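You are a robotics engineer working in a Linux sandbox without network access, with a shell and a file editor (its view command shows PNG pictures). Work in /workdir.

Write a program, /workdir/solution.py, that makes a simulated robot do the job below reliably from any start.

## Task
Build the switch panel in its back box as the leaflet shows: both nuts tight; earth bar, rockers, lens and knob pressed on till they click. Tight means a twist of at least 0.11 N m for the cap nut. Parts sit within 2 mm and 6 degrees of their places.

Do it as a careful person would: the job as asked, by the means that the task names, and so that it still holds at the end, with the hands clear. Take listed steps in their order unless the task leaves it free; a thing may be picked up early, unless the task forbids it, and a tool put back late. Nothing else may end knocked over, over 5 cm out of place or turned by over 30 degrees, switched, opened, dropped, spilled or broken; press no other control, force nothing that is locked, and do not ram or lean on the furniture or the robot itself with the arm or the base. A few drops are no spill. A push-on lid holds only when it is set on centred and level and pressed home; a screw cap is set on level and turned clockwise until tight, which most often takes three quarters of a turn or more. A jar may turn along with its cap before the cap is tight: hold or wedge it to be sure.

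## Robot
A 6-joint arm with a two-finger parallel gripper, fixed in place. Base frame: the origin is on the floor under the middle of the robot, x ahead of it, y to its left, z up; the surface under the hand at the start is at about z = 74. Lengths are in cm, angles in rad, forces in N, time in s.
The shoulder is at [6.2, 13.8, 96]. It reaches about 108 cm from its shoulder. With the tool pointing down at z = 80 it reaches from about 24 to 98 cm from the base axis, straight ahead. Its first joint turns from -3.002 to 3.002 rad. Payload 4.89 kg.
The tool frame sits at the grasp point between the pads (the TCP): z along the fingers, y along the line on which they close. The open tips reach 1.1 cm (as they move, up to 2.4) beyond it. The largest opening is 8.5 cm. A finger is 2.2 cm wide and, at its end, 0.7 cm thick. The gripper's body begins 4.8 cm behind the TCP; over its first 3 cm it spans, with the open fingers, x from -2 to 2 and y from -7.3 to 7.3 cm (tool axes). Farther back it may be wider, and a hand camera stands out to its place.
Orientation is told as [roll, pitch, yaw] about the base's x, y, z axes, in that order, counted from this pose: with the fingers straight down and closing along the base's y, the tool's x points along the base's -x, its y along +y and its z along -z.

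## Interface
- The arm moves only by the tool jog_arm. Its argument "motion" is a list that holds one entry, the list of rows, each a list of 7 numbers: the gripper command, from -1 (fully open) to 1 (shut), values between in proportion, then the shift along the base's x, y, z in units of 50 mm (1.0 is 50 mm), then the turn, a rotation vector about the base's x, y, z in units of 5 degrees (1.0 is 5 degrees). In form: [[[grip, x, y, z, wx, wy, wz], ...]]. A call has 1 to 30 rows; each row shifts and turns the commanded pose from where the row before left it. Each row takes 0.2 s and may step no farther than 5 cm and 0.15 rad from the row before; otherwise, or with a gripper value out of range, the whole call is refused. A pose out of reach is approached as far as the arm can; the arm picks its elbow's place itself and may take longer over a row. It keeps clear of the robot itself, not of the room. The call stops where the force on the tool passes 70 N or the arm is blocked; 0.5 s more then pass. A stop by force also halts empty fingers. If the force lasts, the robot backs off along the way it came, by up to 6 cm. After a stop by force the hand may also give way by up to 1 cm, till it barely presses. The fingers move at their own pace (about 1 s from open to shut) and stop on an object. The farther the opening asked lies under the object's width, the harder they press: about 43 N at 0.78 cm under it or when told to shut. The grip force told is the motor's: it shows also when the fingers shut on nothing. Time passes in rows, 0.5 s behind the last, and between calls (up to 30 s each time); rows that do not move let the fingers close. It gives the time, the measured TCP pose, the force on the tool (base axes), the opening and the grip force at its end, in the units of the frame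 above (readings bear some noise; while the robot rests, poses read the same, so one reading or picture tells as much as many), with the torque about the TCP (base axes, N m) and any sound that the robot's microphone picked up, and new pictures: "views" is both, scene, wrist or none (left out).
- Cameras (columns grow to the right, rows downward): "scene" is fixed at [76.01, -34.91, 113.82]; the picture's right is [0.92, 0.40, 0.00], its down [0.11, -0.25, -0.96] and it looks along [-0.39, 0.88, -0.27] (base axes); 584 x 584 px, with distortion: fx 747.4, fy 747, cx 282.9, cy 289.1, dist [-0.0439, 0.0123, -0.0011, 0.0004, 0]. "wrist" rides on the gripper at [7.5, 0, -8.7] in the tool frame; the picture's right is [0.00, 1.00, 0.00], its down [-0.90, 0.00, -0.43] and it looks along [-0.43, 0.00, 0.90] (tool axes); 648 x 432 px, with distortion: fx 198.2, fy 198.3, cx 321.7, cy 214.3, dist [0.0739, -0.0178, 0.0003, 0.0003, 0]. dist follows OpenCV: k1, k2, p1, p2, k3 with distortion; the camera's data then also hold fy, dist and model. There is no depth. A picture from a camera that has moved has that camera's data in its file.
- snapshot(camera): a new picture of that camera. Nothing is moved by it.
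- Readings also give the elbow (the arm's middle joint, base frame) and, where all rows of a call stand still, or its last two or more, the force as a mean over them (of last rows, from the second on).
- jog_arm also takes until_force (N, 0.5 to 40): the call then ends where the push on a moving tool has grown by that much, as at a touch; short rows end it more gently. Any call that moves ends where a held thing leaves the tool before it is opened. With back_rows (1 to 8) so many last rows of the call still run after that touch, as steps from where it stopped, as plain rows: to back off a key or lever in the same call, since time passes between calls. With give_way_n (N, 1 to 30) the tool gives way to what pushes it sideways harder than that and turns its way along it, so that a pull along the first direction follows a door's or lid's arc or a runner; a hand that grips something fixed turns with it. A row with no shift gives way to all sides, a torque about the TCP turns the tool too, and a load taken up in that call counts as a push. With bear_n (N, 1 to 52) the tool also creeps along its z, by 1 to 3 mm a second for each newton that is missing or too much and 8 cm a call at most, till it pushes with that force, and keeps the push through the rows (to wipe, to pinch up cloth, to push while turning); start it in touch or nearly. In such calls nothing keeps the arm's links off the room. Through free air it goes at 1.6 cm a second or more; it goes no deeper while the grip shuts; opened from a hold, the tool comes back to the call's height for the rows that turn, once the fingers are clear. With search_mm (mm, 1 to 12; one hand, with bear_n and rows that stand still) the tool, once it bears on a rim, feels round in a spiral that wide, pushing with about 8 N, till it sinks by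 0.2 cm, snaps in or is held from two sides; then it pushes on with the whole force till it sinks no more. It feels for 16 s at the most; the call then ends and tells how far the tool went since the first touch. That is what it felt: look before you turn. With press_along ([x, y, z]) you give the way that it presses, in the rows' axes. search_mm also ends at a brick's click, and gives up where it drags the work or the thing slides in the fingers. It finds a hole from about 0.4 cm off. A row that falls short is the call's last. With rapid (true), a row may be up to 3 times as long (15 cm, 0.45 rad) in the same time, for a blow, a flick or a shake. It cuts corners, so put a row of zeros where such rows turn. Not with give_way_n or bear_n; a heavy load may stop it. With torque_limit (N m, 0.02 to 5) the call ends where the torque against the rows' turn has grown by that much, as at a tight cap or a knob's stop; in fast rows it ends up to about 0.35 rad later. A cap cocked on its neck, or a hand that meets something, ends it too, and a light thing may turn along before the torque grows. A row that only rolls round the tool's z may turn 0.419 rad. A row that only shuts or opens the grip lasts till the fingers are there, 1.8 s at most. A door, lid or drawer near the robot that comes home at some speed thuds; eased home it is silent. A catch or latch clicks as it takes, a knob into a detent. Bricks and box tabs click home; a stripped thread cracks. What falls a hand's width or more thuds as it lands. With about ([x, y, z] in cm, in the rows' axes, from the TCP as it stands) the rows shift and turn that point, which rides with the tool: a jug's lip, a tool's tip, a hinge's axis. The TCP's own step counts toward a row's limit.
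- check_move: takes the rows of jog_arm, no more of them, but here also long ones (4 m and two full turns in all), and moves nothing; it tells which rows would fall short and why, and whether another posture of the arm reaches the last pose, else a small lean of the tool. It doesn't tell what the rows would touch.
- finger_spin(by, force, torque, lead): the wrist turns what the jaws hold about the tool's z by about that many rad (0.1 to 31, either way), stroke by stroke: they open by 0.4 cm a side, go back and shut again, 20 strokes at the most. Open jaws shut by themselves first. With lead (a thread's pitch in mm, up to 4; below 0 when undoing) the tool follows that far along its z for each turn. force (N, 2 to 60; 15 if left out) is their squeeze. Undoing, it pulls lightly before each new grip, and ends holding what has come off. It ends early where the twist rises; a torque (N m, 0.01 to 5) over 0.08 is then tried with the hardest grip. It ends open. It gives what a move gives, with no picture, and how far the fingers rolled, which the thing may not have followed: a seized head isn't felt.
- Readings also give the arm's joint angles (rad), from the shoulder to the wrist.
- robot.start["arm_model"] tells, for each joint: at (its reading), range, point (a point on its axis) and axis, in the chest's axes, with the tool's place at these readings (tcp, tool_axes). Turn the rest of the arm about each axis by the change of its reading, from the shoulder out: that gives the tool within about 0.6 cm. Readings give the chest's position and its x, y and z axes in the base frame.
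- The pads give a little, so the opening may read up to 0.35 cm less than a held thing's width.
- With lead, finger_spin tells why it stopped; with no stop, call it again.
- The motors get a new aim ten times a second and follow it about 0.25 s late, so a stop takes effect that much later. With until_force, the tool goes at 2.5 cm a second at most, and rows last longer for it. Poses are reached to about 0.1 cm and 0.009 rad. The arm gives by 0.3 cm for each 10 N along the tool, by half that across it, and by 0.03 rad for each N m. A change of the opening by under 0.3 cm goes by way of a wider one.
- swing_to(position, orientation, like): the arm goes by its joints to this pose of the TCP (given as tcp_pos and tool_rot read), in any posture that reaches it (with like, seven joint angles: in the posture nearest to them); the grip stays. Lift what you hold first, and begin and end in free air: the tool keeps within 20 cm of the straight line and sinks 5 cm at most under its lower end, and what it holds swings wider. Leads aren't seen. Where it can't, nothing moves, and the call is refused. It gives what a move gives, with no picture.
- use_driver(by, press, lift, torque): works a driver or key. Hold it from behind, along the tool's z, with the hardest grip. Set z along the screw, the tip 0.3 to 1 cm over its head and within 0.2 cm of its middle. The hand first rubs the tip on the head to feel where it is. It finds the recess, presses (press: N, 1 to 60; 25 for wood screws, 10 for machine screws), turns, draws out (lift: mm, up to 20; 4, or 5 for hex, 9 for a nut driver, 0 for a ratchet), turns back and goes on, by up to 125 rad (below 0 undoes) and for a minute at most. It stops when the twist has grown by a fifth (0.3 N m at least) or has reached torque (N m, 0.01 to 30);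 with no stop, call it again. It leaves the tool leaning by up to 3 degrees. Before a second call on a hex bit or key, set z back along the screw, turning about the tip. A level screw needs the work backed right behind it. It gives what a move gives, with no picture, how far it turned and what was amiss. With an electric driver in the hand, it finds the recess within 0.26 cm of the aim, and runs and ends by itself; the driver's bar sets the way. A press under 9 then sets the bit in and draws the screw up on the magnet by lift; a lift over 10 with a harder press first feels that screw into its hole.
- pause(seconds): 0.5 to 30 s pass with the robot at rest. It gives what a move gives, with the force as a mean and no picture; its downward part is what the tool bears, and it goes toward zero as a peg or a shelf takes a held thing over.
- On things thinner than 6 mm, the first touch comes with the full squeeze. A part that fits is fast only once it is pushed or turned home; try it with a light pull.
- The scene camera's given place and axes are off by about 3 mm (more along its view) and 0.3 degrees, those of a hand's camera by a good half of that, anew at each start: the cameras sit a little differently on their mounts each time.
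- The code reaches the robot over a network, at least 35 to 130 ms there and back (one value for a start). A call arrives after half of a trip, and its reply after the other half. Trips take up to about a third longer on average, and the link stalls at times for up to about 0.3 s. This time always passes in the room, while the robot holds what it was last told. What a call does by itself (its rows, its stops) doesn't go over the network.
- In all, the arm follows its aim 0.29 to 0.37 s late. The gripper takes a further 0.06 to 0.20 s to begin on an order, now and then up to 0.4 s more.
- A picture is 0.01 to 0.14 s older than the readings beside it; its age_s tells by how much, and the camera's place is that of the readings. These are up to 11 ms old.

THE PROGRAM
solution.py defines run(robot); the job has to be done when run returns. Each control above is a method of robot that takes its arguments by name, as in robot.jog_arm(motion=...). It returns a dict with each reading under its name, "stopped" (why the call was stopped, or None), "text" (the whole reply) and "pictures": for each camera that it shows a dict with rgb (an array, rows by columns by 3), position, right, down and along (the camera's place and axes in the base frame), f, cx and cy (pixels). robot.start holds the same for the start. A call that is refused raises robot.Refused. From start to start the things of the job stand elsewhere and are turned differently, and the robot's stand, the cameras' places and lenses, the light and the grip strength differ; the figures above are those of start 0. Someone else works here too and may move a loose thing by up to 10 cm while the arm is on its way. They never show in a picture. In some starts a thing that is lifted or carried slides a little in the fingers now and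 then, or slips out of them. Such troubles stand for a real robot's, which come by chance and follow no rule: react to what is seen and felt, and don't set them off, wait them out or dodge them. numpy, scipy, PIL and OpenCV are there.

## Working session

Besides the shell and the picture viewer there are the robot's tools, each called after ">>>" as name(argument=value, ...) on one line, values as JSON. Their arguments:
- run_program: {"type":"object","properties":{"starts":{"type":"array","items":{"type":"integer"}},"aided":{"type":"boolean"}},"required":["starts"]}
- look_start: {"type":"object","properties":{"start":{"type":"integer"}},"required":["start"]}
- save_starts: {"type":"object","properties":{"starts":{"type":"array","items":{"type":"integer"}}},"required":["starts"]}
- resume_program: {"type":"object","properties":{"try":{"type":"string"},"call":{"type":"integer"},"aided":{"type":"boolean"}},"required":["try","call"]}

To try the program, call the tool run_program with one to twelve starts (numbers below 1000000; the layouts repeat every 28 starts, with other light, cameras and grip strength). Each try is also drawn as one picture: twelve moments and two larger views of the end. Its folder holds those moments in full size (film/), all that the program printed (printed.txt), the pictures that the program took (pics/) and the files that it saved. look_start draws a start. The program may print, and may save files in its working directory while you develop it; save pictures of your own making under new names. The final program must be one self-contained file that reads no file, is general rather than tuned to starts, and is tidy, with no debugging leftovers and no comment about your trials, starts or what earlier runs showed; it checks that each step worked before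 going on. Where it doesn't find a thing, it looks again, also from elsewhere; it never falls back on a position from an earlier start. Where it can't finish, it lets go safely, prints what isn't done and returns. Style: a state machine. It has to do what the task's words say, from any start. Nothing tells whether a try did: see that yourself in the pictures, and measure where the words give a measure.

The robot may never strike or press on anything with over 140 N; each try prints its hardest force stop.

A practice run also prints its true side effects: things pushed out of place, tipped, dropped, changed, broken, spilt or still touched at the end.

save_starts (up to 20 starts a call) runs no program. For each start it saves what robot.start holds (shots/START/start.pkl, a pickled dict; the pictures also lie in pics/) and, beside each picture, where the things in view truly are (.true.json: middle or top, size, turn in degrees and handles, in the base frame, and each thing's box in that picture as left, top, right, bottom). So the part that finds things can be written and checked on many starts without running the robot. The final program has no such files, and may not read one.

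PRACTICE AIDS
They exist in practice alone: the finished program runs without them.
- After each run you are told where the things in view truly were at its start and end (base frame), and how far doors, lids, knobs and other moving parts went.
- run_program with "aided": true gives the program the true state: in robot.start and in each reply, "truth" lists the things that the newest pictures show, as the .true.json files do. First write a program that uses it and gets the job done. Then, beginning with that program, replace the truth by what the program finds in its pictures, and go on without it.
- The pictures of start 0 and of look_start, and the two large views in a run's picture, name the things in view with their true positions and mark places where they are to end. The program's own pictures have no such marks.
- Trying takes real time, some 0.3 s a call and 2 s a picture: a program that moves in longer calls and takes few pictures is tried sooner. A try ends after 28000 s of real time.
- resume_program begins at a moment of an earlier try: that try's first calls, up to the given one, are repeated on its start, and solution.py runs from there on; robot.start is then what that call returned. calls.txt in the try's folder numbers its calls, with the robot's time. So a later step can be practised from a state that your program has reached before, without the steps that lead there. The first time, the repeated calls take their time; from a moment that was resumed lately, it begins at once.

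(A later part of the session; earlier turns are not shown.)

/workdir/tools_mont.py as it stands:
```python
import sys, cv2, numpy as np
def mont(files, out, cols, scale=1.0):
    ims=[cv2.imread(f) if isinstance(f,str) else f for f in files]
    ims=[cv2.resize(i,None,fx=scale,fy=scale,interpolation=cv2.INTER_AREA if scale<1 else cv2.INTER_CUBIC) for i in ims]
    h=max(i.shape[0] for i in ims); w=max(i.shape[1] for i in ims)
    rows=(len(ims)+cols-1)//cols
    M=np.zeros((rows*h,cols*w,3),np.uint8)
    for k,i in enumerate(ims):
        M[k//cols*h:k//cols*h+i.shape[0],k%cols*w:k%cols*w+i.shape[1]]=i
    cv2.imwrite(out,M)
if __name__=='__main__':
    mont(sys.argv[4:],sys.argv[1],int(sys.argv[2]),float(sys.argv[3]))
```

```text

























































































































































































































































































































































































































































































































































































































































































































































































































































































































































































































































































































































































































































































































































































































































































































































































































































































































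





























































































































































































































































































calls 350 real 1630 cpu 91

start 38: the program ran to its end; ended at 1143 s after 374 calls; force stops 0; side effects: none; picture: runs/012_start38/film.png
truly, at the start (base frame, cm): module grid middle [18.7, 61.4, 74.4], turned 135.0 degrees; lamp module middle [10.9, 96.3, 76.1], turned -78.0 degrees; switch module middle [3.0, 71.0, 75.7], turned -145.0 degrees; switch module middle [11.9, 87.2, 75.7], turned 106.0 degrees; switch module middle [12.3, 76.9, 75.7], turned -152.0 degrees; dimmer module middle [27.2, 86.9, 76.2], turned 87.0 degrees; outlet module middle [-1.1, 83.3, 75.7], turned 49.0 degrees; cover plate middle [36.7, 75.4, 74.4], turned -45.0 degrees; earth bar middle [42.5, 36.7, 74.7], turned 163.0 degrees; cap nut middle [24.6, 64.3, 74.8], turned -3.0 degrees; cap nut middle [54.9, 53.7, 74.8], turned 51.0 degrees; rocker middle [32.5, 48.6, 74.7], turned -21.0 degrees; rocker middle [50.1, 57.2, 74.7], turned -29.0 degrees; rocker middle [50.4, 50.1, 74.7], turned -77.0 degrees; lamp lens middle [19.4, 51.4, 74.6], turned -28.0 degrees; dimmer knob middle [36.1, 52.2, 74.7], turned -154.0 degrees
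truly, at the end (base frame, cm): module grid middle [28.7, 68.2, 78.4], turned 135.0 degrees; lamp module middle [24.1, 72.8, 78.8], turned -45.0 degrees; switch module middle [27.8, 69.2, 78.4], turned -45.0 degrees; switch module middle [25.9, 71.0, 78.4], turned 135.0 degrees; switch module middle [29.6, 67.3, 78.4], turned -45.0 degrees; dimmer module middle [31.4, 65.5, 78.9], turned 135.0 degrees; outlet module middle [33.3, 63.6, 78.4], turned 135.0 degrees; cover plate middle [28.7, 68.2, 79.2], turned -45.0 degrees; cap nut middle [21.9, 75.0, 80.4], turned -150.0 degrees; cap nut middle [35.5, 61.4, 80.4], turned -95.0 degrees; rocker middle [27.8, 69.2, 80.4], turned 135.0 degrees; rocker middle [29.6, 67.3, 80.4], turned 135.0 degrees; rocker middle [25.9, 71.0, 80.4], turned -45.0 degrees; lamp lens middle [24.1, 72.8, 80.8], turned 47.0 degrees; dimmer knob middle [31.4, 65.5, 80.9], turned -79.0 degrees; back box middle [28.7, 68.2, 77.4], turned -45.0 degrees
seat [0.03 0.06] 0.93
  [372] choose -> INSPECT
  [374] inspect -> DONE























































































































































































































































































































































































































































































































































































































































































































































































































































































































































































































































































































































































































































































































































































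









































































































































































































































































































































































































































































































































































































































































































































































































































































































































































































































































































calls 374 real 1776 cpu 93

start 39: the program ran to its end; ended at 1113 s after 375 calls; force stops 0; side effects: none; picture: runs/012_start39/film.png
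truly, at the start (base frame, cm): module grid middle [30.6, 55.6, 74.4], turned 131.0 degrees; lamp module middle [17.7, 71.1, 76.1], turned 175.0 degrees; switch module middle [3.4, 81.4, 75.7], turned -8.0 degrees; switch module middle [26.4, 95.6, 75.7], turned -11.0 degrees; switch module middle [18.2, 79.9, 75.7], turned -2.0 degrees; dimmer module middle [20.3, 89.1, 76.2], turned 75.0 degrees; outlet module middle [12.0, 77.5, 75.7], turned 35.0 degrees; cover plate middle [39.9, 77.4, 74.4], turned -40.0 degrees; earth bar middle [68.6, 51.6, 74.7], turned 157.0 degrees; cap nut middle [44.3, 53.1, 74.8], turned -163.0 degrees; cap nut middle [61.1, 52.9, 74.8], turned 107.0 degrees; rocker middle [58.9, 41.5, 74.7], turned 150.0 degrees; rocker middle [49.6, 46.3, 74.7], turned 165.0 degrees; rocker middle [53.2, 34.8, 74.7], turned -152.0 degrees; lamp lens middle [63.3, 49.8, 74.6], turned 124.0 degrees; dimmer knob middle [51.4, 62.7, 74.7], turned 148.0 degrees
truly, at the end (base frame, cm): module grid middle [35.7, 68.2, 78.4], turned 135.0 degrees; lamp module middle [31.1, 72.8, 78.8], turned -45.0 degrees; switch module middle [32.9, 71.0, 78.4], turned -45.0 degrees; switch module middle [36.6, 67.3, 78.4], turned 135.0 degrees; switch module middle [34.8, 69.1, 78.4], turned 135.0 degrees; dimmer module middle [38.5, 65.5, 78.9], turned 135.0 degrees; outlet module middle [40.3, 63.7, 78.4], turned 135.0 degrees; cover plate middle [35.7, 68.3, 79.2], turned -45.0 degrees; cap nut middle [29.0, 75.0, 80.4], turned -126.0 degrees; cap nut middle [42.5, 61.4, 80.4], turned -108.0 degrees; rocker middle [36.6, 67.3, 80.4], turned -44.0 degrees; rocker middle [34.8, 69.1, 80.4], turned -45.0 degrees; rocker middle [32.9, 71.0, 80.4], turned -45.0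 degrees; lamp lens middle [31.1, 72.8, 80.8], turned -131.0 degrees; dimmer knob middle [38.5, 65.5, 80.9], turned -122.0 degrees; back box middle [35.7, 68.2, 77.4], turned -45.0 degrees
at [-0.02  0.03] 0.82
  [373] choose -> INSPECT
  [375] inspect -> DONE



























































































































































































































































































































































































































































































































































































































































































































































































































































































































































































































































































































































































































































































































































































































































































































































































































































































































































































































































































































































































































































































































































































































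





































































































































































































































































calls 375 real 1750 cpu 97

start 40: the program ran to its end; ended at 1052 s after 354 calls; force stops 0; side effects: none; picture: runs/012_start40/film.png
truly, at the start (base frame, cm): module grid middle [39.8, 48.1, 74.4], turned 138.0 degrees; lamp module middle [54.9, 49.4, 76.1], turned -44.0 degrees; switch module middle [27.3, 80.0, 75.7], turned 149.0 degrees; switch module middle [24.2, 91.0, 75.7], turned 53.0 degrees; switch module middle [24.3, 63.5, 75.7], turned 104.0 degrees; dimmer module middle [38.6, 80.7, 76.2], turned 73.0 degrees; outlet module middle [17.6, 76.3, 75.7], turned -81.0 degrees; cover plate middle [50.4, 68.2, 74.4], turned -50.0 degrees; earth bar middle [64.8, 36.7, 74.7], turned -16.0 degrees; cap nut middle [29.5, 71.2, 74.8], turned -120.0 degrees; cap nut middle [59.5, 57.3, 74.8], turned -113.0 degrees; rocker middle [45.8, 31.6, 74.7], turned 180.0 degrees; rocker middle [60.3, 41.9, 74.7], turned 154.0 degrees; rocker middle [69.9, 43.1, 74.7], turned 42.0 degrees; lamp lens middle [67.4, 51.6, 74.6], turned -87.0 degrees; dimmer knob middle [50.9, 37.2, 74.7], turned 120.0 degrees
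truly, at the end (base frame, cm): module grid middle [42.8, 61.1, 78.4], turned -45.0 degrees; lamp module middle [38.3, 65.7, 78.8], turned 135.0 degrees; switch module middle [41.9, 62.0, 78.4], turned 135.0 degrees; switch module middle [43.7, 60.2, 78.4], turned 135.0 degrees; switch module middle [40.1, 63.8, 78.4], turned 135.0 degrees; dimmer module middle [45.5, 58.4, 78.9], turned -45.0 degrees; outlet module middle [47.4, 56.5, 78.4], turned 135.0 degrees; cover plate middle [42.8, 61.2, 79.2], turned -45.0 degrees; cap nut middle [49.6, 54.4, 80.4], turned 85.0 degrees; cap nut middle [36.1, 68.0, 80.4], turned -28.0 degrees; rocker middle [43.7, 60.2, 80.4], turned -45.0 degrees; rocker middle [41.9, 62.0, 80.4], turned -45.0 degrees; rocker middle [40.1, 63.8, 80.4], turned 135.0 degrees; lamp lens middle [38.3, 65.7, 80.8], turned 17.0 degrees; dimmer knob middle [45.5, 58.4, 80.9], turned 44.0 degrees; back box middle [42.9, 61.2, 77.4], turned -45.0 degrees
seat [0.06 0.01] 0.80
  [352] choose -> INSPECT
  [354] inspect -> DONE


























































































































































































































































































































































































































































































































































































































































































































































































































































































































































































































































































































































































































































































































































































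






































































































































































































































































































































































































































































































































































































































































































































































































































































































































































































































































































calls 354 real 1646 cpu 90

start 41: the program ran to its end; ended at 415 s after 119 calls; force stops 0; side effects: none; picture: runs/012_start41/film.png
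truly, at the start (base frame, cm): module grid middle [28.7, 60.3, 74.4], turned -56.0 degrees; lamp module middle [21.7, 81.7, 76.1], turned -64.0 degrees; switch module middle [24.5, 93.6, 75.7], turned -137.0 degrees; switch module middle [18.7, 75.5, 75.7], turned -91.0 degrees; switch module middle [15.6, 85.0, 75.7], turned -153.0 degrees; dimmer module middle [28.8, 86.2, 76.2], turned 53.0 degrees; outlet module middle [12.6, 67.3, 75.7], turned 119.0 degrees; cover plate middle [46.8, 72.3, 74.4], turned -46.0 degrees; earth bar middle [57.2, 53.5, 74.7], turned 156.0 degrees; cap nut middle [51.2, 39.0, 74.8], turned 49.0 degrees; rocker middle [27.8, 79.9, 74.7], turned 176.0 degrees; rocker middle [39.4, 49.6, 74.7], turned -167.0 degrees; rocker middle [66.0, 40.6, 74.7], turned -86.0 degrees; lamp lens middle [33.6, 83.4, 74.6], turned 15.0 degrees; dimmer knob middle [73.2, 60.3, 74.7], turned 85.0 degrees; clip carton middle [65.4, 29.4, 75.0], turned -42.0 degrees
truly, at the end (base frame, cm): module grid middle [28.7, 60.3, 74.4], turned -56.0 degrees; lamp module middle [21.7, 81.7, 76.1], turned -64.0 degrees; switch module middle [24.5, 93.6, 75.7], turned -137.0 degrees; switch module middle [18.7, 75.5, 75.7], turned -91.0 degrees; switch module middle [15.6, 85.0, 75.7], turned -153.0 degrees; dimmer module middle [28.8, 86.2, 76.2], turned 53.0 degrees; outlet module middle [12.6, 67.3, 75.7], turned 119.0 degrees; cover plate middle [46.8, 72.3, 74.4], turned -46.0 degrees; earth bar middle [57.2, 53.5, 74.7], turned 156.0 degrees; cap nut middle [51.2, 39.0, 74.8], turned 49.0 degrees; cap nut middle [46.7, 64.6, 74.8], turned 132.0 degrees; rocker middle [27.8, 79.9, 74.7], turned 176.0 degrees; rocker middle [39.4, 49.6, 74.7], turned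 -167.0 degrees; rocker middle [66.0, 40.6, 74.7], turned -86.0 degrees; lamp lens middle [33.6, 83.4, 74.6], turned 15.0 degrees; dimmer knob middle [73.2, 60.3, 74.7], turned 85.0 degrees
truly, parts that move: door lever turns from 0 (shut) to 40 (open) degrees: -0 at the start, -0 to -0 on the way, -0 at the end
ut, cap nut, rocker, rocker, rocker, knob, lens
  [119] give_up -> DONE

























































































































































































































































































































































































































































































































































































































































































































































































































































































































































































































































































































































































































































































































































































































































































































































































































































































































































































































































































































































































































































































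







































































































































































































































































































































































































calls 119 real 987 cpu 258

start 44: the program ran to its end; ended at 613 s after 272 calls; force stops 0; side effects: none; picture: runs/012_start44/film.png
truly, at the start (base frame, cm): module grid middle [30.1, 49.4, 74.4], turned -50.0 degrees; lamp module middle [15.8, 71.0, 76.1], turned 17.0 degrees; switch module middle [7.9, 82.9, 75.7], turned 44.0 degrees; switch module middle [8.9, 75.9, 75.7], turned 156.0 degrees; switch module middle [-1.5, 73.7, 75.7], turned -107.0 degrees; dimmer module middle [9.9, 66.1, 76.2], turned -107.0 degrees; outlet module middle [3.0, 69.4, 75.7], turned 149.0 degrees; cover plate middle [40.2, 69.8, 74.4], turned 135.0 degrees; earth bar middle [62.3, 47.6, 74.7], turned 45.0 degrees; cap nut middle [49.1, 58.0, 74.8], turned -139.0 degrees; cap nut middle [42.0, 47.1, 74.8], turned 118.0 degrees; rocker middle [42.7, 34.9, 74.7], turned 122.0 degrees; rocker middle [49.8, 40.4, 74.7], turned 73.0 degrees; rocker middle [25.2, 43.8, 74.7], turned -162.0 degrees; lamp lens middle [18.4, 61.6, 74.6], turned -157.0 degrees; dimmer knob middle [45.5, 44.0, 74.7], turned 59.0 degrees
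truly, at the end (base frame, cm): 
t, cap nut, rocker, rocker, rocker, knob, lens
  [272] give_up -> DONE




















































































































































































































































































































































































































































































































































































































































































































































































































































































































































































































































































































































































































































































































































































































































































































































































































































































































































































































































































































































































































































































































































































































































































































































































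












































































































calls 272 real 1023 cpu 142

start 45: the program ran to its end; ended at 1131 s after 387 calls; force stops 0; side effects: none; picture: runs/012_start45/film.png
truly, at the start (base frame, cm): module grid middle [25.7, 52.5, 74.4], turned -51.0 degrees; lamp module middle [1.4, 72.2, 76.1], turned -33.0 degrees; switch module middle [11.5, 72.1, 75.7], turned -96.0 degrees; switch module middle [11.5, 62.8, 75.7], turned 20.0 degrees; switch module middle [17.1, 78.3, 75.7], turned 95.0 degrees; dimmer module middle [-3.1, 77.1, 76.2], turned 6.0 degrees; outlet module middle [18.9, 96.6, 75.7], turned 33.0 degrees; cover plate middle [38.4, 70.8, 74.4], turned 136.0 degrees; earth bar middle [49.8, 34.2, 74.7], turned -117.0 degrees; cap nut middle [48.8, 50.2, 74.8], turned -144.0 degrees; cap nut middle [17.3, 50.7, 74.8], turned -83.0 degrees; rocker middle [52.5, 48.0, 74.7], turned 133.0 degrees; rocker middle [40.3, 37.8, 74.7], turned -151.0 degrees; rocker middle [43.2, 28.4, 74.7], turned -12.0 degrees; lamp lens middle [32.6, 55.8, 74.6], turned -125.0 degrees; dimmer knob middle [45.0, 52.8, 74.7], turned -71.0 degrees
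truly, at the end (base frame, cm): module grid middle [32.2, 64.7, 78.4], turned -45.0 degrees; lamp module middle [27.6, 69.3, 78.8], turned -45.0 degrees; switch module middle [29.5, 67.4, 78.4], turned -45.0 degrees; switch module middle [31.3, 65.6, 78.4], turned 135.0 degrees; switch module middle [33.2, 63.7, 78.4], turned 135.0 degrees; dimmer module middle [35.0, 61.9, 78.9], turned 135.0 degrees; outlet module middle [36.8, 60.0, 78.4], turned 135.0 degrees; cover plate middle [32.2, 64.6, 79.2], turned -45.0 degrees; cap nut middle [25.4, 71.5, 80.4], turned 142.0 degrees; cap nut middle [39.0, 57.9, 80.4], turned -35.0 degrees; rocker middle [29.5, 67.4, 80.4], turned -45.0 degrees; rocker middle [31.3, 65.6, 80.4], turned -45.0 degrees; rocker middle [33.2, 63.7, 80.4], turned 135.0 degrees; lamp lens middle [27.6, 69.3, 80.8], turned -35.0 degrees; dimmer knob middle [35.0, 61.9, 80.9], turned 19.0 degrees; back box middle [32.2, 64.7, 77.4], turned -45.0 degrees
at [-0.02  0.07] 0.86
  [385] choose -> INSPECT
  [387] inspect -> DONE
























































































































































































































































































































































































































































































































































































































































































































































































































































































































































































































































































































































































































































































































































































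








































































































































































































































































































































































































































































































































































































































































































































































































































































































































































































































































































calls 387 real 1776 cpu 98

start 49: the program ran to its end; ended at 1152 s after 370 calls; force stops 0; side effects: none; picture: runs/012_start49/film.png
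truly, at the start (base frame, cm): module grid middle [37.9, 55.6, 74.4], turned 139.0 degrees; lamp module middle [42.0, 87.4, 76.1], turned 20.0 degrees; switch module middle [31.7, 86.5, 75.7], turned -32.0 degrees; switch module middle [22.5, 72.3, 75.7], turned -112.0 degrees; switch module middle [28.1, 75.7, 75.7], turned -65.0 degrees; dimmer module middle [35.9, 69.2, 76.2], turned 132.0 degrees; outlet module middle [28.1, 66.7, 75.7], turned 165.0 degrees; cover plate middle [56.6, 76.3, 74.4], turned -48.0 degrees; earth bar middle [78.1, 57.8, 74.7], turned -131.0 degrees; cap nut middle [56.4, 50.8, 74.8], turned 31.0 degrees; cap nut middle [62.8, 51.0, 74.8], turned 127.0 degrees; rocker middle [64.6, 40.0, 74.7], turned 137.0 degrees; rocker middle [60.5, 45.5, 74.7], turned 19.0 degrees; rocker middle [51.4, 45.4, 74.7], turned -80.0 degrees; lamp lens middle [67.2, 44.5, 74.6], turned -175.0 degrees; dimmer knob middle [66.1, 58.0, 74.7], turned -151.0 degrees
truly, at the end (base frame, cm): module grid middle [49.9, 68.3, 78.4], turned -45.0 degrees; lamp module middle [45.3, 72.8, 78.8], turned 135.0 degrees; switch module middle [49.0, 69.2, 78.4], turned -45.0 degrees; switch module middle [50.9, 67.3, 78.4], turned -45.0 degrees; switch module middle [47.2, 71.0, 78.4], turned -45.0 degrees; dimmer module middle [52.6, 65.5, 78.9], turned -45.0 degrees; outlet module middle [54.5, 63.7, 78.4], turned 135.0 degrees; cover plate middle [49.9, 68.2, 79.2], turned -45.0 degrees; cap nut middle [43.1, 75.0, 80.4], turned 125.0 degrees; cap nut middle [56.7, 61.5, 80.4], turned 37.0 degrees; rocker middle [47.2, 71.0, 80.4], turned -45.0 degrees; rocker middle [50.9, 67.3, 80.4], turned 135.0 degrees; rocker middle [49.0, 69.2, 80.4], turned -45.0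 degrees; lamp lens middle [45.3, 72.8, 80.8], turned -69.0 degrees; dimmer knob middle [52.6, 65.5, 80.9], turned 134.0 degrees; back box middle [49.9, 68.2, 77.4], turned -45.0 degrees
seat [0.03 0.09] 0.84
  [368] choose -> INSPECT
  [370] inspect -> DONE





























































































































































































































































































































































































































































































































































































































































































































































































































































































































































































































































































































































































































































































































































































































































































































































































































































































































































































































































































































































































































































































































































































































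



































































































































































































































































calls 370 real 1755 cpu 93

start 52: the program ran to its end; ended at 1124 s after 386 calls; force stops 0; side effects: none; picture: runs/012_start52/film.png
truly, at the start (base frame, cm): module grid middle [34.1, 56.2, 74.4], turned -49.0 degrees; lamp module middle [34.9, 43.9, 76.1], turned -95.0 degrees; switch module middle [22.7, 69.7, 75.7], turned 136.0 degrees; switch module middle [21.6, 58.0, 75.7], turned 47.0 degrees; switch module middle [38.4, 76.9, 75.7], turned 159.0 degrees; dimmer module middle [27.3, 87.9, 76.2], turned -129.0 degrees; outlet module middle [11.1, 75.5, 75.7], turned 98.0 degrees; cover plate middle [51.1, 67.3, 74.4], turned -40.0 degrees; earth bar middle [58.1, 41.1, 74.7], turned 64.0 degrees; cap nut middle [47.7, 44.2, 74.8], turned -65.0 degrees; cap nut middle [42.6, 43.5, 74.8], turned -58.0 degrees; rocker middle [65.0, 45.2, 74.7], turned -40.0 degrees; rocker middle [63.0, 53.1, 74.7], turned 75.0 degrees; rocker middle [77.3, 45.4, 74.7], turned 83.0 degrees; lamp lens middle [75.2, 58.1, 74.6], turned -139.0 degrees; dimmer knob middle [52.5, 44.5, 74.7], turned -42.0 degrees
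truly, at the end (base frame, cm): module grid middle [42.8, 61.2, 78.4], turned -45.0 degrees; lamp module middle [38.2, 65.8, 78.8], turned -45.0 degrees; switch module middle [41.9, 62.2, 78.4], turned 135.0 degrees; switch module middle [43.8, 60.3, 78.4], turned 135.0 degrees; switch module middle [40.0, 64.0, 78.4], turned -45.0 degrees; dimmer module middle [45.6, 58.5, 78.9], turned 135.0 degrees; outlet module middle [47.4, 56.7, 78.4], turned -45.0 degrees; cover plate middle [42.8, 61.2, 79.2], turned 135.0 degrees; cap nut middle [36.0, 68.0, 80.4], turned 139.0 degrees; cap nut middle [49.6, 54.4, 80.4], turned -149.0 degrees; rocker middle [40.0, 64.0, 80.4], turned 135.0 degrees; rocker middle [41.9, 62.2, 80.4], turned 135.0 degrees; rocker middle [43.8, 60.3, 80.4], turned 135.0 degrees; lamp lens middle [38.2, 65.8, 80.8], turned -34.0 degrees; dimmer knob middle [45.6, 58.5, 80.9], turned 63.0 degrees; back box middle [42.8, 61.2, 77.4], turned -45.0 degrees
at [-0.05  0.06] 0.80
  [384] choose -> INSPECT
  [386] inspect -> DONE























































































































































































































































































































































































































































































































































































































































































































































































































































































































































































































































































































































































































































































































































































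









































































































































































































































































































































































































































































































































































































































































































































































































































































































































































































































































































calls 386 real 1746 cpu 96

start 55: the program ran to its end; ended at 500 s after 147 calls; force stops 0; side effects: none; picture: runs/012_start55/film.png
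truly, at the start (base frame, cm): module grid middle [44.3, 60.5, 74.4], turned -45.0 degrees; lamp module middle [33.1, 85.8, 76.1], turned -112.0 degrees; switch module middle [30.0, 76.7, 75.7], turned -159.0 degrees; switch module middle [17.7, 86.9, 75.7], turned -27.0 degrees; switch module middle [22.9, 80.5, 75.7], turned 136.0 degrees; dimmer module middle [27.4, 69.4, 76.2], turned -83.0 degrees; outlet module middle [42.9, 85.1, 75.7], turned 53.0 degrees; cover plate middle [58.6, 72.6, 74.4], turned -45.0 degrees; earth bar middle [67.8, 37.4, 74.7], turned 73.0 degrees; cap nut middle [35.4, 58.3, 74.8], turned 88.0 degrees; cap nut middle [70.9, 62.9, 74.8], turned -147.0 degrees; rocker middle [62.7, 56.5, 74.7], turned 128.0 degrees; rocker middle [60.0, 41.7, 74.7], turned -150.0 degrees; rocker middle [72.0, 49.2, 74.7], turned 90.0 degrees; lamp lens middle [59.5, 53.0, 74.6], turned -114.0 degrees; dimmer knob middle [75.9, 59.2, 74.7], turned -46.0 degrees
truly, at the end (base frame, cm): module grid middle [44.3, 60.5, 74.4], turned -45.0 degrees; dimmer module middle [27.4, 69.4, 76.2], turned -83.0 degrees; cover plate middle [58.6, 72.6, 74.4], turned -45.0 degrees; earth bar middle [49.9, 68.2, 75.4], turned -45.0 degrees; cap nut middle [35.4, 58.3, 74.8], turned 88.0 degrees; cap nut middle [70.9, 62.9, 74.8], turned -147.0 degrees; rocker middle [62.7, 56.5, 74.7], turned 128.0 degrees; rocker middle [60.0, 41.7, 74.7], turned -150.0 degrees; rocker middle [72.0, 49.2, 74.7], turned 90.0 degrees; lamp lens middle [59.5, 53.0, 74.6], turned -114.0 degrees; dimmer knob middle [75.9, 59.2, 74.7], turned -46.0 degrees; cam carton middle [88.7, 32.9, 75.0], turned -39.0 degrees; rocker carton middle [82.4, 39.3, 75.0], turned -47.0 degrees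; plate carton middle [82.4, 26.5, 75.0], turned -50.0 degrees; brown sample box inner wall middle [91.4, 22.5, 74.1], turned to 0.0 degrees (shut 90.0, open 0.0); brown sample box wall top middle [93.2, 20.7, 74.1], turned to -0.0 degrees (shut 90.0, open 0.0)
truly, parts that move: brown sample box inner wall turns from 90 (shut) to 0 (open) degrees: 0 at the start, 0 to 0 on the way, 0 at the end; brown sample box wall top turns from 90 (shut) to 0 (open) degrees: -0 at the start, -0 to -0 on the way, -0 at the end
t, cap nut, rocker, rocker, rocker, knob, lens
  [147] give_up -> DONE












































































































































































































































































































































































































































































































































































































































































































































































































































































































































































































































































































































































































































































































































































































































































































































































































































































































































































































































































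




















































































































































































































































































































































































































































































































































































































calls 147 real 1062 cpu 268
```

```bash
cd /workdir && wc -l src/*.py hook.py dev.py && cat src/a_head.py src/b_parts.py
```

```text
  164 src/a_head.py
  189 src/b_parts.py
  120 src/c_view.py
  212 src/d_find.py
  178 src/e_plan.py
   92 src/f_arm.py
  392 src/g_job.py
   62 hook.py
   55 dev.py
 1464 total
"""Builds the switch panel in its back box, part by part, as the leaflet shows.

Lengths are in cm, angles in rad, forces in N. Poses are 4 x 4 matrices in the base frame.
A part's own frame has its origin in the middle of its underside and z up.
"""
import re
from collections import Counter
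from dataclasses import dataclass
from enum import Enum, auto
from functools import lru_cache
from itertools import product

import cv2
import numpy as np
from scipy.spatial.transform import Rotation

TABLE = 74.0
UP = np.array([0.0, 0.0, 1.0])


# ---------------------------------------------------------------- geometry

def turn(vector):
    return Rotation.from_rotvec(vector).as_matrix()


def turn_between(start, end):
    return Rotation.from_matrix(end[:3, :3] @ start[:3, :3].T).as_rotvec()


def frame(position=(0, 0, 0), rotation=np.eye(3)):
    pose = np.eye(4)
    pose[:3, :3], pose[:3, 3] = rotation, position
    return pose


def flat(x, y, z=0.0, yaw=0.0):
    return frame((x, y, z), turn(UP * yaw))


def raised(pose, height):
    return flat(0, 0, height) @ pose


def inverse(pose):
    return frame(-pose[:3, :3].T @ pose[:3, 3], pose[:3, :3].T)


def apply(pose, points):
    return np.asarray(points, float) @ pose[:3, :3].T + pose[:3, 3]


def nudge(step):
    """The pose of a small shift (first three numbers) and turn (last three)."""
    return frame(step[:3], turn(step[3:6]))


def heading(pose):
    return np.arctan2(pose[1, 0], pose[0, 0])


def apart(one, other):
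    return np.linalg.norm(one[:2, 3] - other[:2, 3])


def wrap(angle, period=2 * np.pi):
    return (angle + period / 2) % period - period / 2


def block(half_x, half_y, low, high, x=0.0, y=0.0):
    return [[x - half_x, y - half_y, low], [x + half_x, y + half_y, high]]


def crosses(blocks, points, eye, margin=0.0):
    """Which of the sight lines from the points to the eye pass through a block."""
    way = eye - points
    way = np.where(abs(way) < 1e-9, 1e-9, way)
    hit = np.zeros(len(points), bool)
    for low, high in np.asarray(blocks, float).reshape(-1, 2, 3):
        a, b = (low - margin - points) / way, (high + margin - points) / way
        hit |= np.minimum(a, b).max(1).clip(0) < np.maximum(a, b).min(1).clip(None, 1)
    return hit


# ---------------------------------------------------------------- the hand

OPEN = 8.5
HAND_DOWN = np.diag([-1.0, 1.0, -1.0])
# A finger from its tip up: half width, thickness, and from where to where.
FINGER = ((1.1, 0.8, 0.0, 0.5), (1.1, 1.45, 0.5, 3.0), (1.95, 2.2, 3.0, 3.9), (1.95, 3.2, 3.9, 11.0))


def tool_pose(position, yaw, tilt=0.0):
    """Fingers down, closing along the turned y; a tilt swings them toward the turned x."""
    return frame(position, turn(UP * yaw) @ turn([0, -tilt, 0]) @ HAND_DOWN)


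def tip_length(width):
    """How far the finger tips reach beyond the TCP at an opening."""
    return np.sqrt(5.75 ** 2 - (min(width, OPEN) / 2 - 0.57) ** 2) - 3.3


def finger_blocks(width):
    """The fingers and their links as blocks in the tool frame."""
    tip, half = tip_length(width), min(width, OPEN) / 2
    slices = [(wide, half + thick, tip - back, tip - front) for wide, thick, front, back in FINGER]
    swing = 0.7 - np.arcsin((half - 0.57) / 5.75)
    knuckle = np.array([3.8 + 3.18 * np.cos(swing - 0.13), 3.18 * np.sin(swing - 0.13) - 8.35])
    link = np.linspace((half + 3.2, tip - 4.7), knuckle + (0, 0.4), 5)
    slices += [(1.2, max(near[0], far[0]), min(far[1], knuckle[1]) - 0.8, near[1]) for near, far in zip(link, link[1:])]
    return [block(2.0, 3.8, -9.0, -4.8)] + [block(wide, (out - half) / 2, back, front, y=side * (out + half) / 2)
                                            for side, (wide, out, back, front) in product((-1, 1), slices)]


BODY_BLOCKS = [block(3.8, 3.8, -28.0, -7.8),              # palm and wrist
               block(3.2, 1.6, -12.5, -7.9, x=6.7),       # camera
               block(1.6, 2.0, -11.7, -7.5, x=-5.1)]      # cable box


def skin(blocks, spacing):
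    """Points spread over the faces of blocks."""
    points = []
    for low, high in np.array(blocks):
        lines = [np.linspace(a, b, 1 + int(np.ceil((b - a) / spacing))) for a, b in zip(low, high)]
        grid = np.stack(np.meshgrid(*lines), -1).reshape(-1, 3)
        points.append(grid[(np.isclose(grid, low) | np.isclose(grid, high)).any(1)])
    return np.vstack(points)


@lru_cache(maxsize=None)
def hand_points(*widths):
    """Points on the hand, in the tool frame, with the fingers at each of these openings."""
    return np.vstack([skin(BODY_BLOCKS, 1.5)] + [skin(finger_blocks(width), 0.6) for width in widths])


SHOULDER = np.array([6.1, 0.0, 96.0])


def posture(tool):
    """How far the arm is stretched at a tool pose, and the angles of its first and last joints."""
    wrist = tool[:3, 3] - 24.2 * tool[:3, 2] - SHOULDER
    first = np.arctan2(wrist[1], wrist[0]) - np.arcsin(13.35 / max(np.hypot(*wrist[:2]), 13.4))
    side = np.array([-np.sin(first), np.cos(first), 0.0])
    link = np.cross(tool[:3, 2], side)
    link /= np.linalg.norm(link)
    return np.linalg.norm(wrist - 13.35 * side - 10 * link), first, np.arctan2(link @ tool[:3, 1], -link @ tool[:3, 0])


def reachable(tool, spare=0.0):
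    stretch, _, last = posture(tool)
    return 22 < stretch < 81.1 - spare and abs(last) < 3.0 - 0.1 * spare


def way(start, goal, stride=2.5):
    """Tool poses along a straight line, turning the way round that the last joint allows."""
    (_, first, last), (_, first_then, last_then) = posture(start), posture(goal)
    yaw = wrap(np.arctan2(-goal[0, 1], goal[1, 1]) - np.arctan2(-start[0, 1], start[1, 1]))
    yaw += 2 * np.pi * np.round((first_then - first - last_then + last - yaw) / (2 * np.pi))
    lean = Rotation.from_matrix(start[:3, :3].T @ turn(-UP * yaw) @ goal[:3, :3]).as_rotvec()
    shift = goal[:3, 3] - start[:3, 3]
    count = int(max(np.linalg.norm(shift) / stride, (abs(yaw) + np.linalg.norm(lean)) / 0.14)) + 1
    return [frame(start[:3, 3] + share * shift, turn(UP * yaw * share) @ start[:3, :3] @ turn(lean * share))
            for share in np.arange(1, count + 1) / count]


# ---------------------------------------------------------------- the parts

class Shape:
    """A thing's edges, for fitting to pictures, and its solid blocks and rods."""

    def __init__(self):
        self.points, self.tangents = np.zeros((0, 3)), np.zeros((0, 3))
        self.blocks, self.rods = [], []

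    def _add(self, points, tangents):
        self.points = np.vstack([self.points, points])
        self.tangents = np.vstack([self.tangents, np.broadcast_to(tangents, points.shape)])
        return self

    def line(self, start, end):
        start, way = np.array(start, float), np.subtract(end, start)
        length = np.linalg.norm(way)
        count = int(np.clip(length / 0.3, 2, 24))
        return self._add(start + np.outer(np.arange(1, count + 1) / (count + 1), way), way / length)

    def rectangle(self, half_x, half_y, z, x=0.0):
        for side in (-1, 1):
            self.line((x - half_x, side * half_y, z), (x + half_x, side * half_y, z))
            self.line((x + side * half_x, -half_y, z), (x + side * half_x, half_y, z))
        return self

    def circle(self, radius, z, x=0.0, y=0.0):
        angle = np.linspace(0, 2 * np.pi, int(6 + 16 * radius), endpoint=False)
        outward = np.c_[np.cos(angle), np.sin(angle), 0 * angle]
        return self._add(outward * radius + (x, y, z), np.cross(UP, outward))

    def posts(self, half_x, half_y, low, high):
        for x in (-half_x, half_x):
            for y in (-half_y, half_y):
                self.line((x, y, low), (x, y, high))
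        return self

    def solid(self, half_x, half_y, low, high, x=0.0, y=0.0):
        self.blocks.append(block(half_x, half_y, low, high, x, y))
        return self

    def cuboid(self, half_x, half_y, low, high):
        self.rectangle(half_x, half_y, low).rectangle(half_x, half_y, high)
        return self.posts(half_x, half_y, low, high).solid(half_x, half_y, low, high)

    def walls(self, half_x, half_y, inner_x, inner_y, low, high):
        self.rectangle(half_x, half_y, high).rectangle(inner_x, inner_y, high)
        for side in (-1, 1):
            self.solid(half_x, (half_y - inner_y) / 2, low, high, y=side * (half_y + inner_y) / 2)
            self.solid((half_x - inner_x) / 2, half_y, low, high, x=side * (half_x + inner_x) / 2)
        return self

    def rod(self, radius, low, high, x=0.0):
        self.rods.append((x, radius, low, high))
        return self

    def bounds(self):
        return self.blocks + [block(radius, radius, low, high, x) for x, radius, low, high in self.rods]

    def edges(self, eye):
        """Points and tangents of the edges that the shape itself does not hide from the eye."""
        points, tangents = [self.points], [self.tangents]
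        for x, radius, low, high in self.rods:
            way = eye[:2] - (x, 0)
            spread = np.arccos(radius / max(np.linalg.norm(way), 1.01 * radius))
            heights = np.arange(low + 0.15, high - 0.1, 0.3)
            for angle in np.arctan2(way[1], way[0]) + np.array([-spread, spread]):
                points.append(np.outer(heights, UP) + (x + radius * np.cos(angle), radius * np.sin(angle), 0))
                tangents.append(np.outer(np.ones(len(heights)), UP))
        points, tangents = np.vstack(points), np.vstack(tangents)
        shown = ~self.hides(points, eye, -0.02)
        return points[shown], tangents[shown]

    def hides(self, points, eye, margin):
        hidden = crosses(self.blocks, points, eye, margin)
        way = eye - points + 1e-9
        for x, radius, low, high in self.rods:
            a, b = (low - margin - points[:, 2]) / way[:, 2], (high + margin - points[:, 2]) / way[:, 2]
            first, last = np.minimum(a, b).clip(0), np.maximum(a, b).clip(None, 1)
            offset = points[:, :2] - (x, 0)
            nearest = np.clip(-(offset * way[:, :2]).sum(1) / (way[:, :2] ** 2).sum(1), first, last)
            gap = np.linalg.norm(offset + nearest[:, None] * way[:, :2], axis=1)
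            hidden |= (first < last) & (gap < radius + margin)
        return hidden


STUD = 9.6
PITCH = 2.6


def box_shape():
    shape = Shape().solid(12.5, 4.09, 0.0, 0.8).walls(12.5, 4.09, 10.67, 2.9, 0.0, 1.2)
    shape.walls(10.67, 2.9, 8.42, 2.61, 0.0, 4.0)
    for x in (-STUD, STUD):
        shape.rod(0.235, 4.0, 6.45, x)
    return shape


def plate_shape(window_y, bays=0):
    shape = Shape().walls(10.69, 2.89, 7.855, window_y, 0.0, 0.8)
    shape.circle(0.295, 0.8, -STUD).circle(0.295, 0.8, STUD)
    for bay in range(bays):
        shape.rectangle(1.107, 1.652, 0.49, x=(bay - 2.5) * PITCH)
    return shape


def module_shape():
    shape = Shape().rectangle(1.24, 1.887, 3.34).posts(1.24, 1.89, 2.1, 3.3).solid(1.24, 1.89, 1.8, 3.34)
    shape.rectangle(1.26, 2.22, 1.9).solid(1.26, 2.22, 1.9, 2.02)
    for y in (-2.21, 2.21):
        shape.line((-1.25, y, 2.02), (1.25, y, 2.02))
    shape.rectangle(0.954, 1.477, 0.08).solid(0.954, 1.477, 0.0, 1.8)
    return shape.posts(1.04, 1.59, 0.2, 1.8).solid(1.04, 1.59, 0.25, 1.8)


def rocker_shape():
    shape = Shape().rectangle(1.096, 1.69, 0.44).posts(1.096, 1.69, 0.44, 1.46)
    for side in (-1, 1):
        shape.line((-1.096, side * 1.69, 1.46), (1.096, side * 1.69, 1.46))
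        for end in (-1, 1):
            shape.line((side * 1.096, end * 1.69, 1.46), (side * 1.096, 0, 1.26))
    return shape.solid(1.096, 1.69, 0.44, 1.26).solid(0.6, 1.03, 0.0, 0.44)


def cap_shape(radius, shoulder, top_radius, top):
    shape = Shape().rod(radius, 0.0, shoulder).rod(top_radius, shoulder, top)
    return shape.circle(radius, 0.0).circle(radius, shoulder).circle(top_radius, top)


@dataclass(eq=False)
class Kind:
    """A sort of part. It is fitted with the fingers closing along its y."""
    name: str
    shape: Shape
    colours: tuple          # of its top face
    face: tuple             # half length, half width and height of that face
    hole: tuple = (0, 0)    # half sizes of the face's middle, which has another colour
    round: bool = False
    width: float = 0.0      # between the fingers
    tips: float = 0.0       # height of the finger tips over its underside
    seat: float = 0.0       # height of its underside over the table when it is home
    entry: float = 0.0      # that height where it first meets its place
    slots: tuple = (0.0,)   # its places along the box
    clicks: bool = False

    @property
    def height(self):
        return max(high[2] for _, high in self.shape.bounds())


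def module_kind(name, shape, colour, slots, hole=(0, 0)):
    return Kind(name, shape, (colour,), (1.23, 1.87, 3.4), hole, width=3.8, tips=2.3, seat=2.7, entry=4.8,
                slots=slots)


PALE = ('white', 'grey')        # white looks grey in the hand's shadow
SWITCH_SLOTS = (-1.5 * PITCH, -0.5 * PITCH, 0.5 * PITCH)
BOX = Kind('back box', box_shape(), ('black', 'grey'), (10.67, 2.9, 4.0))
BAR = Kind('earth bar', Shape().cuboid(3.6, 0.63, 0.0, 1.42).rectangle(3.3, 0.35, 1.42), ('green', 'brass'),
           (3.6, 0.63, 1.42), width=1.3, tips=0.45, seat=0.8, entry=1.6, clicks=True)
GRID = Kind('grid', plate_shape(2.28, bays=6), ('blue',), (10.69, 2.89, 0.8), (7.6, 1.9),
            width=5.8, tips=0.15, seat=4.0, entry=6.5)
SWITCH = module_kind('switch', module_shape().rectangle(0.663, 1.083, 3.4), 'black', SWITCH_SLOTS)
OUTLET = module_kind('outlet', module_shape().circle(0.2, 3.4, y=-0.95).circle(0.2, 3.4).circle(0.2, 3.4, y=0.95),
                     'cream', (2.5 * PITCH,), (0.3, 1.2))
DIMMER = module_kind('dimmer', module_shape().rod(0.3, 3.4, 4.4), 'grey', (1.5 * PITCH,), (0.6, 0.6))
LAMP = module_kind('lamp', module_shape().rod(0.58, 3.4, 4.1), 'orange', (-2.5 * PITCH,), (0.8, 0.8))
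COVER = Kind('cover', plate_shape(1.99), PALE, (10.69, 2.89, 0.8), (7.85, 1.99),
             width=5.8, tips=0.15, seat=4.8, entry=6.5)
NUT = Kind('cap nut', cap_shape(0.745, 1.41, 0.6, 1.62), PALE, (0.68, 0.68, 1.55), round=True,
           width=1.5, tips=0.35, seat=5.6, entry=6.5, slots=(-STUD, STUD))
ROCKER = Kind('rocker', rocker_shape(), PALE, (1.1, 1.69, 1.36), width=3.4, tips=0.6, seat=5.7, entry=6.1,
              slots=SWITCH_SLOTS, clicks=True)
KNOB = Kind('knob', cap_shape(1.0, 1.35, 0.88, 1.52), PALE, (0.97, 0.97, 1.4), round=True,
            width=2.0, tips=0.4, seat=6.1, entry=7.1, slots=DIMMER.slots, clicks=True)
LENS = Kind('lens', cap_shape(0.89, 1.04, 0.69, 1.3), ('red',), (0.86, 0.86, 1.1), round=True,
            width=1.8, tips=0.3, seat=6.1, entry=6.95, slots=LAMP.slots, clicks=True)

LEAFLET = (BAR, GRID, SWITCH, OUTLET, DIMMER, LAMP, COVER, NUT, ROCKER, KNOB, LENS)
PLAINEST_FIRST = (GRID, COVER, LAMP, OUTLET, SWITCH, DIMMER, BAR, ROCKER, LENS, KNOB, NUT)


@dataclass(eq=False)
class Thing:
    kind: Kind
    pose: np.ndarray
    score: float = 0.0
```

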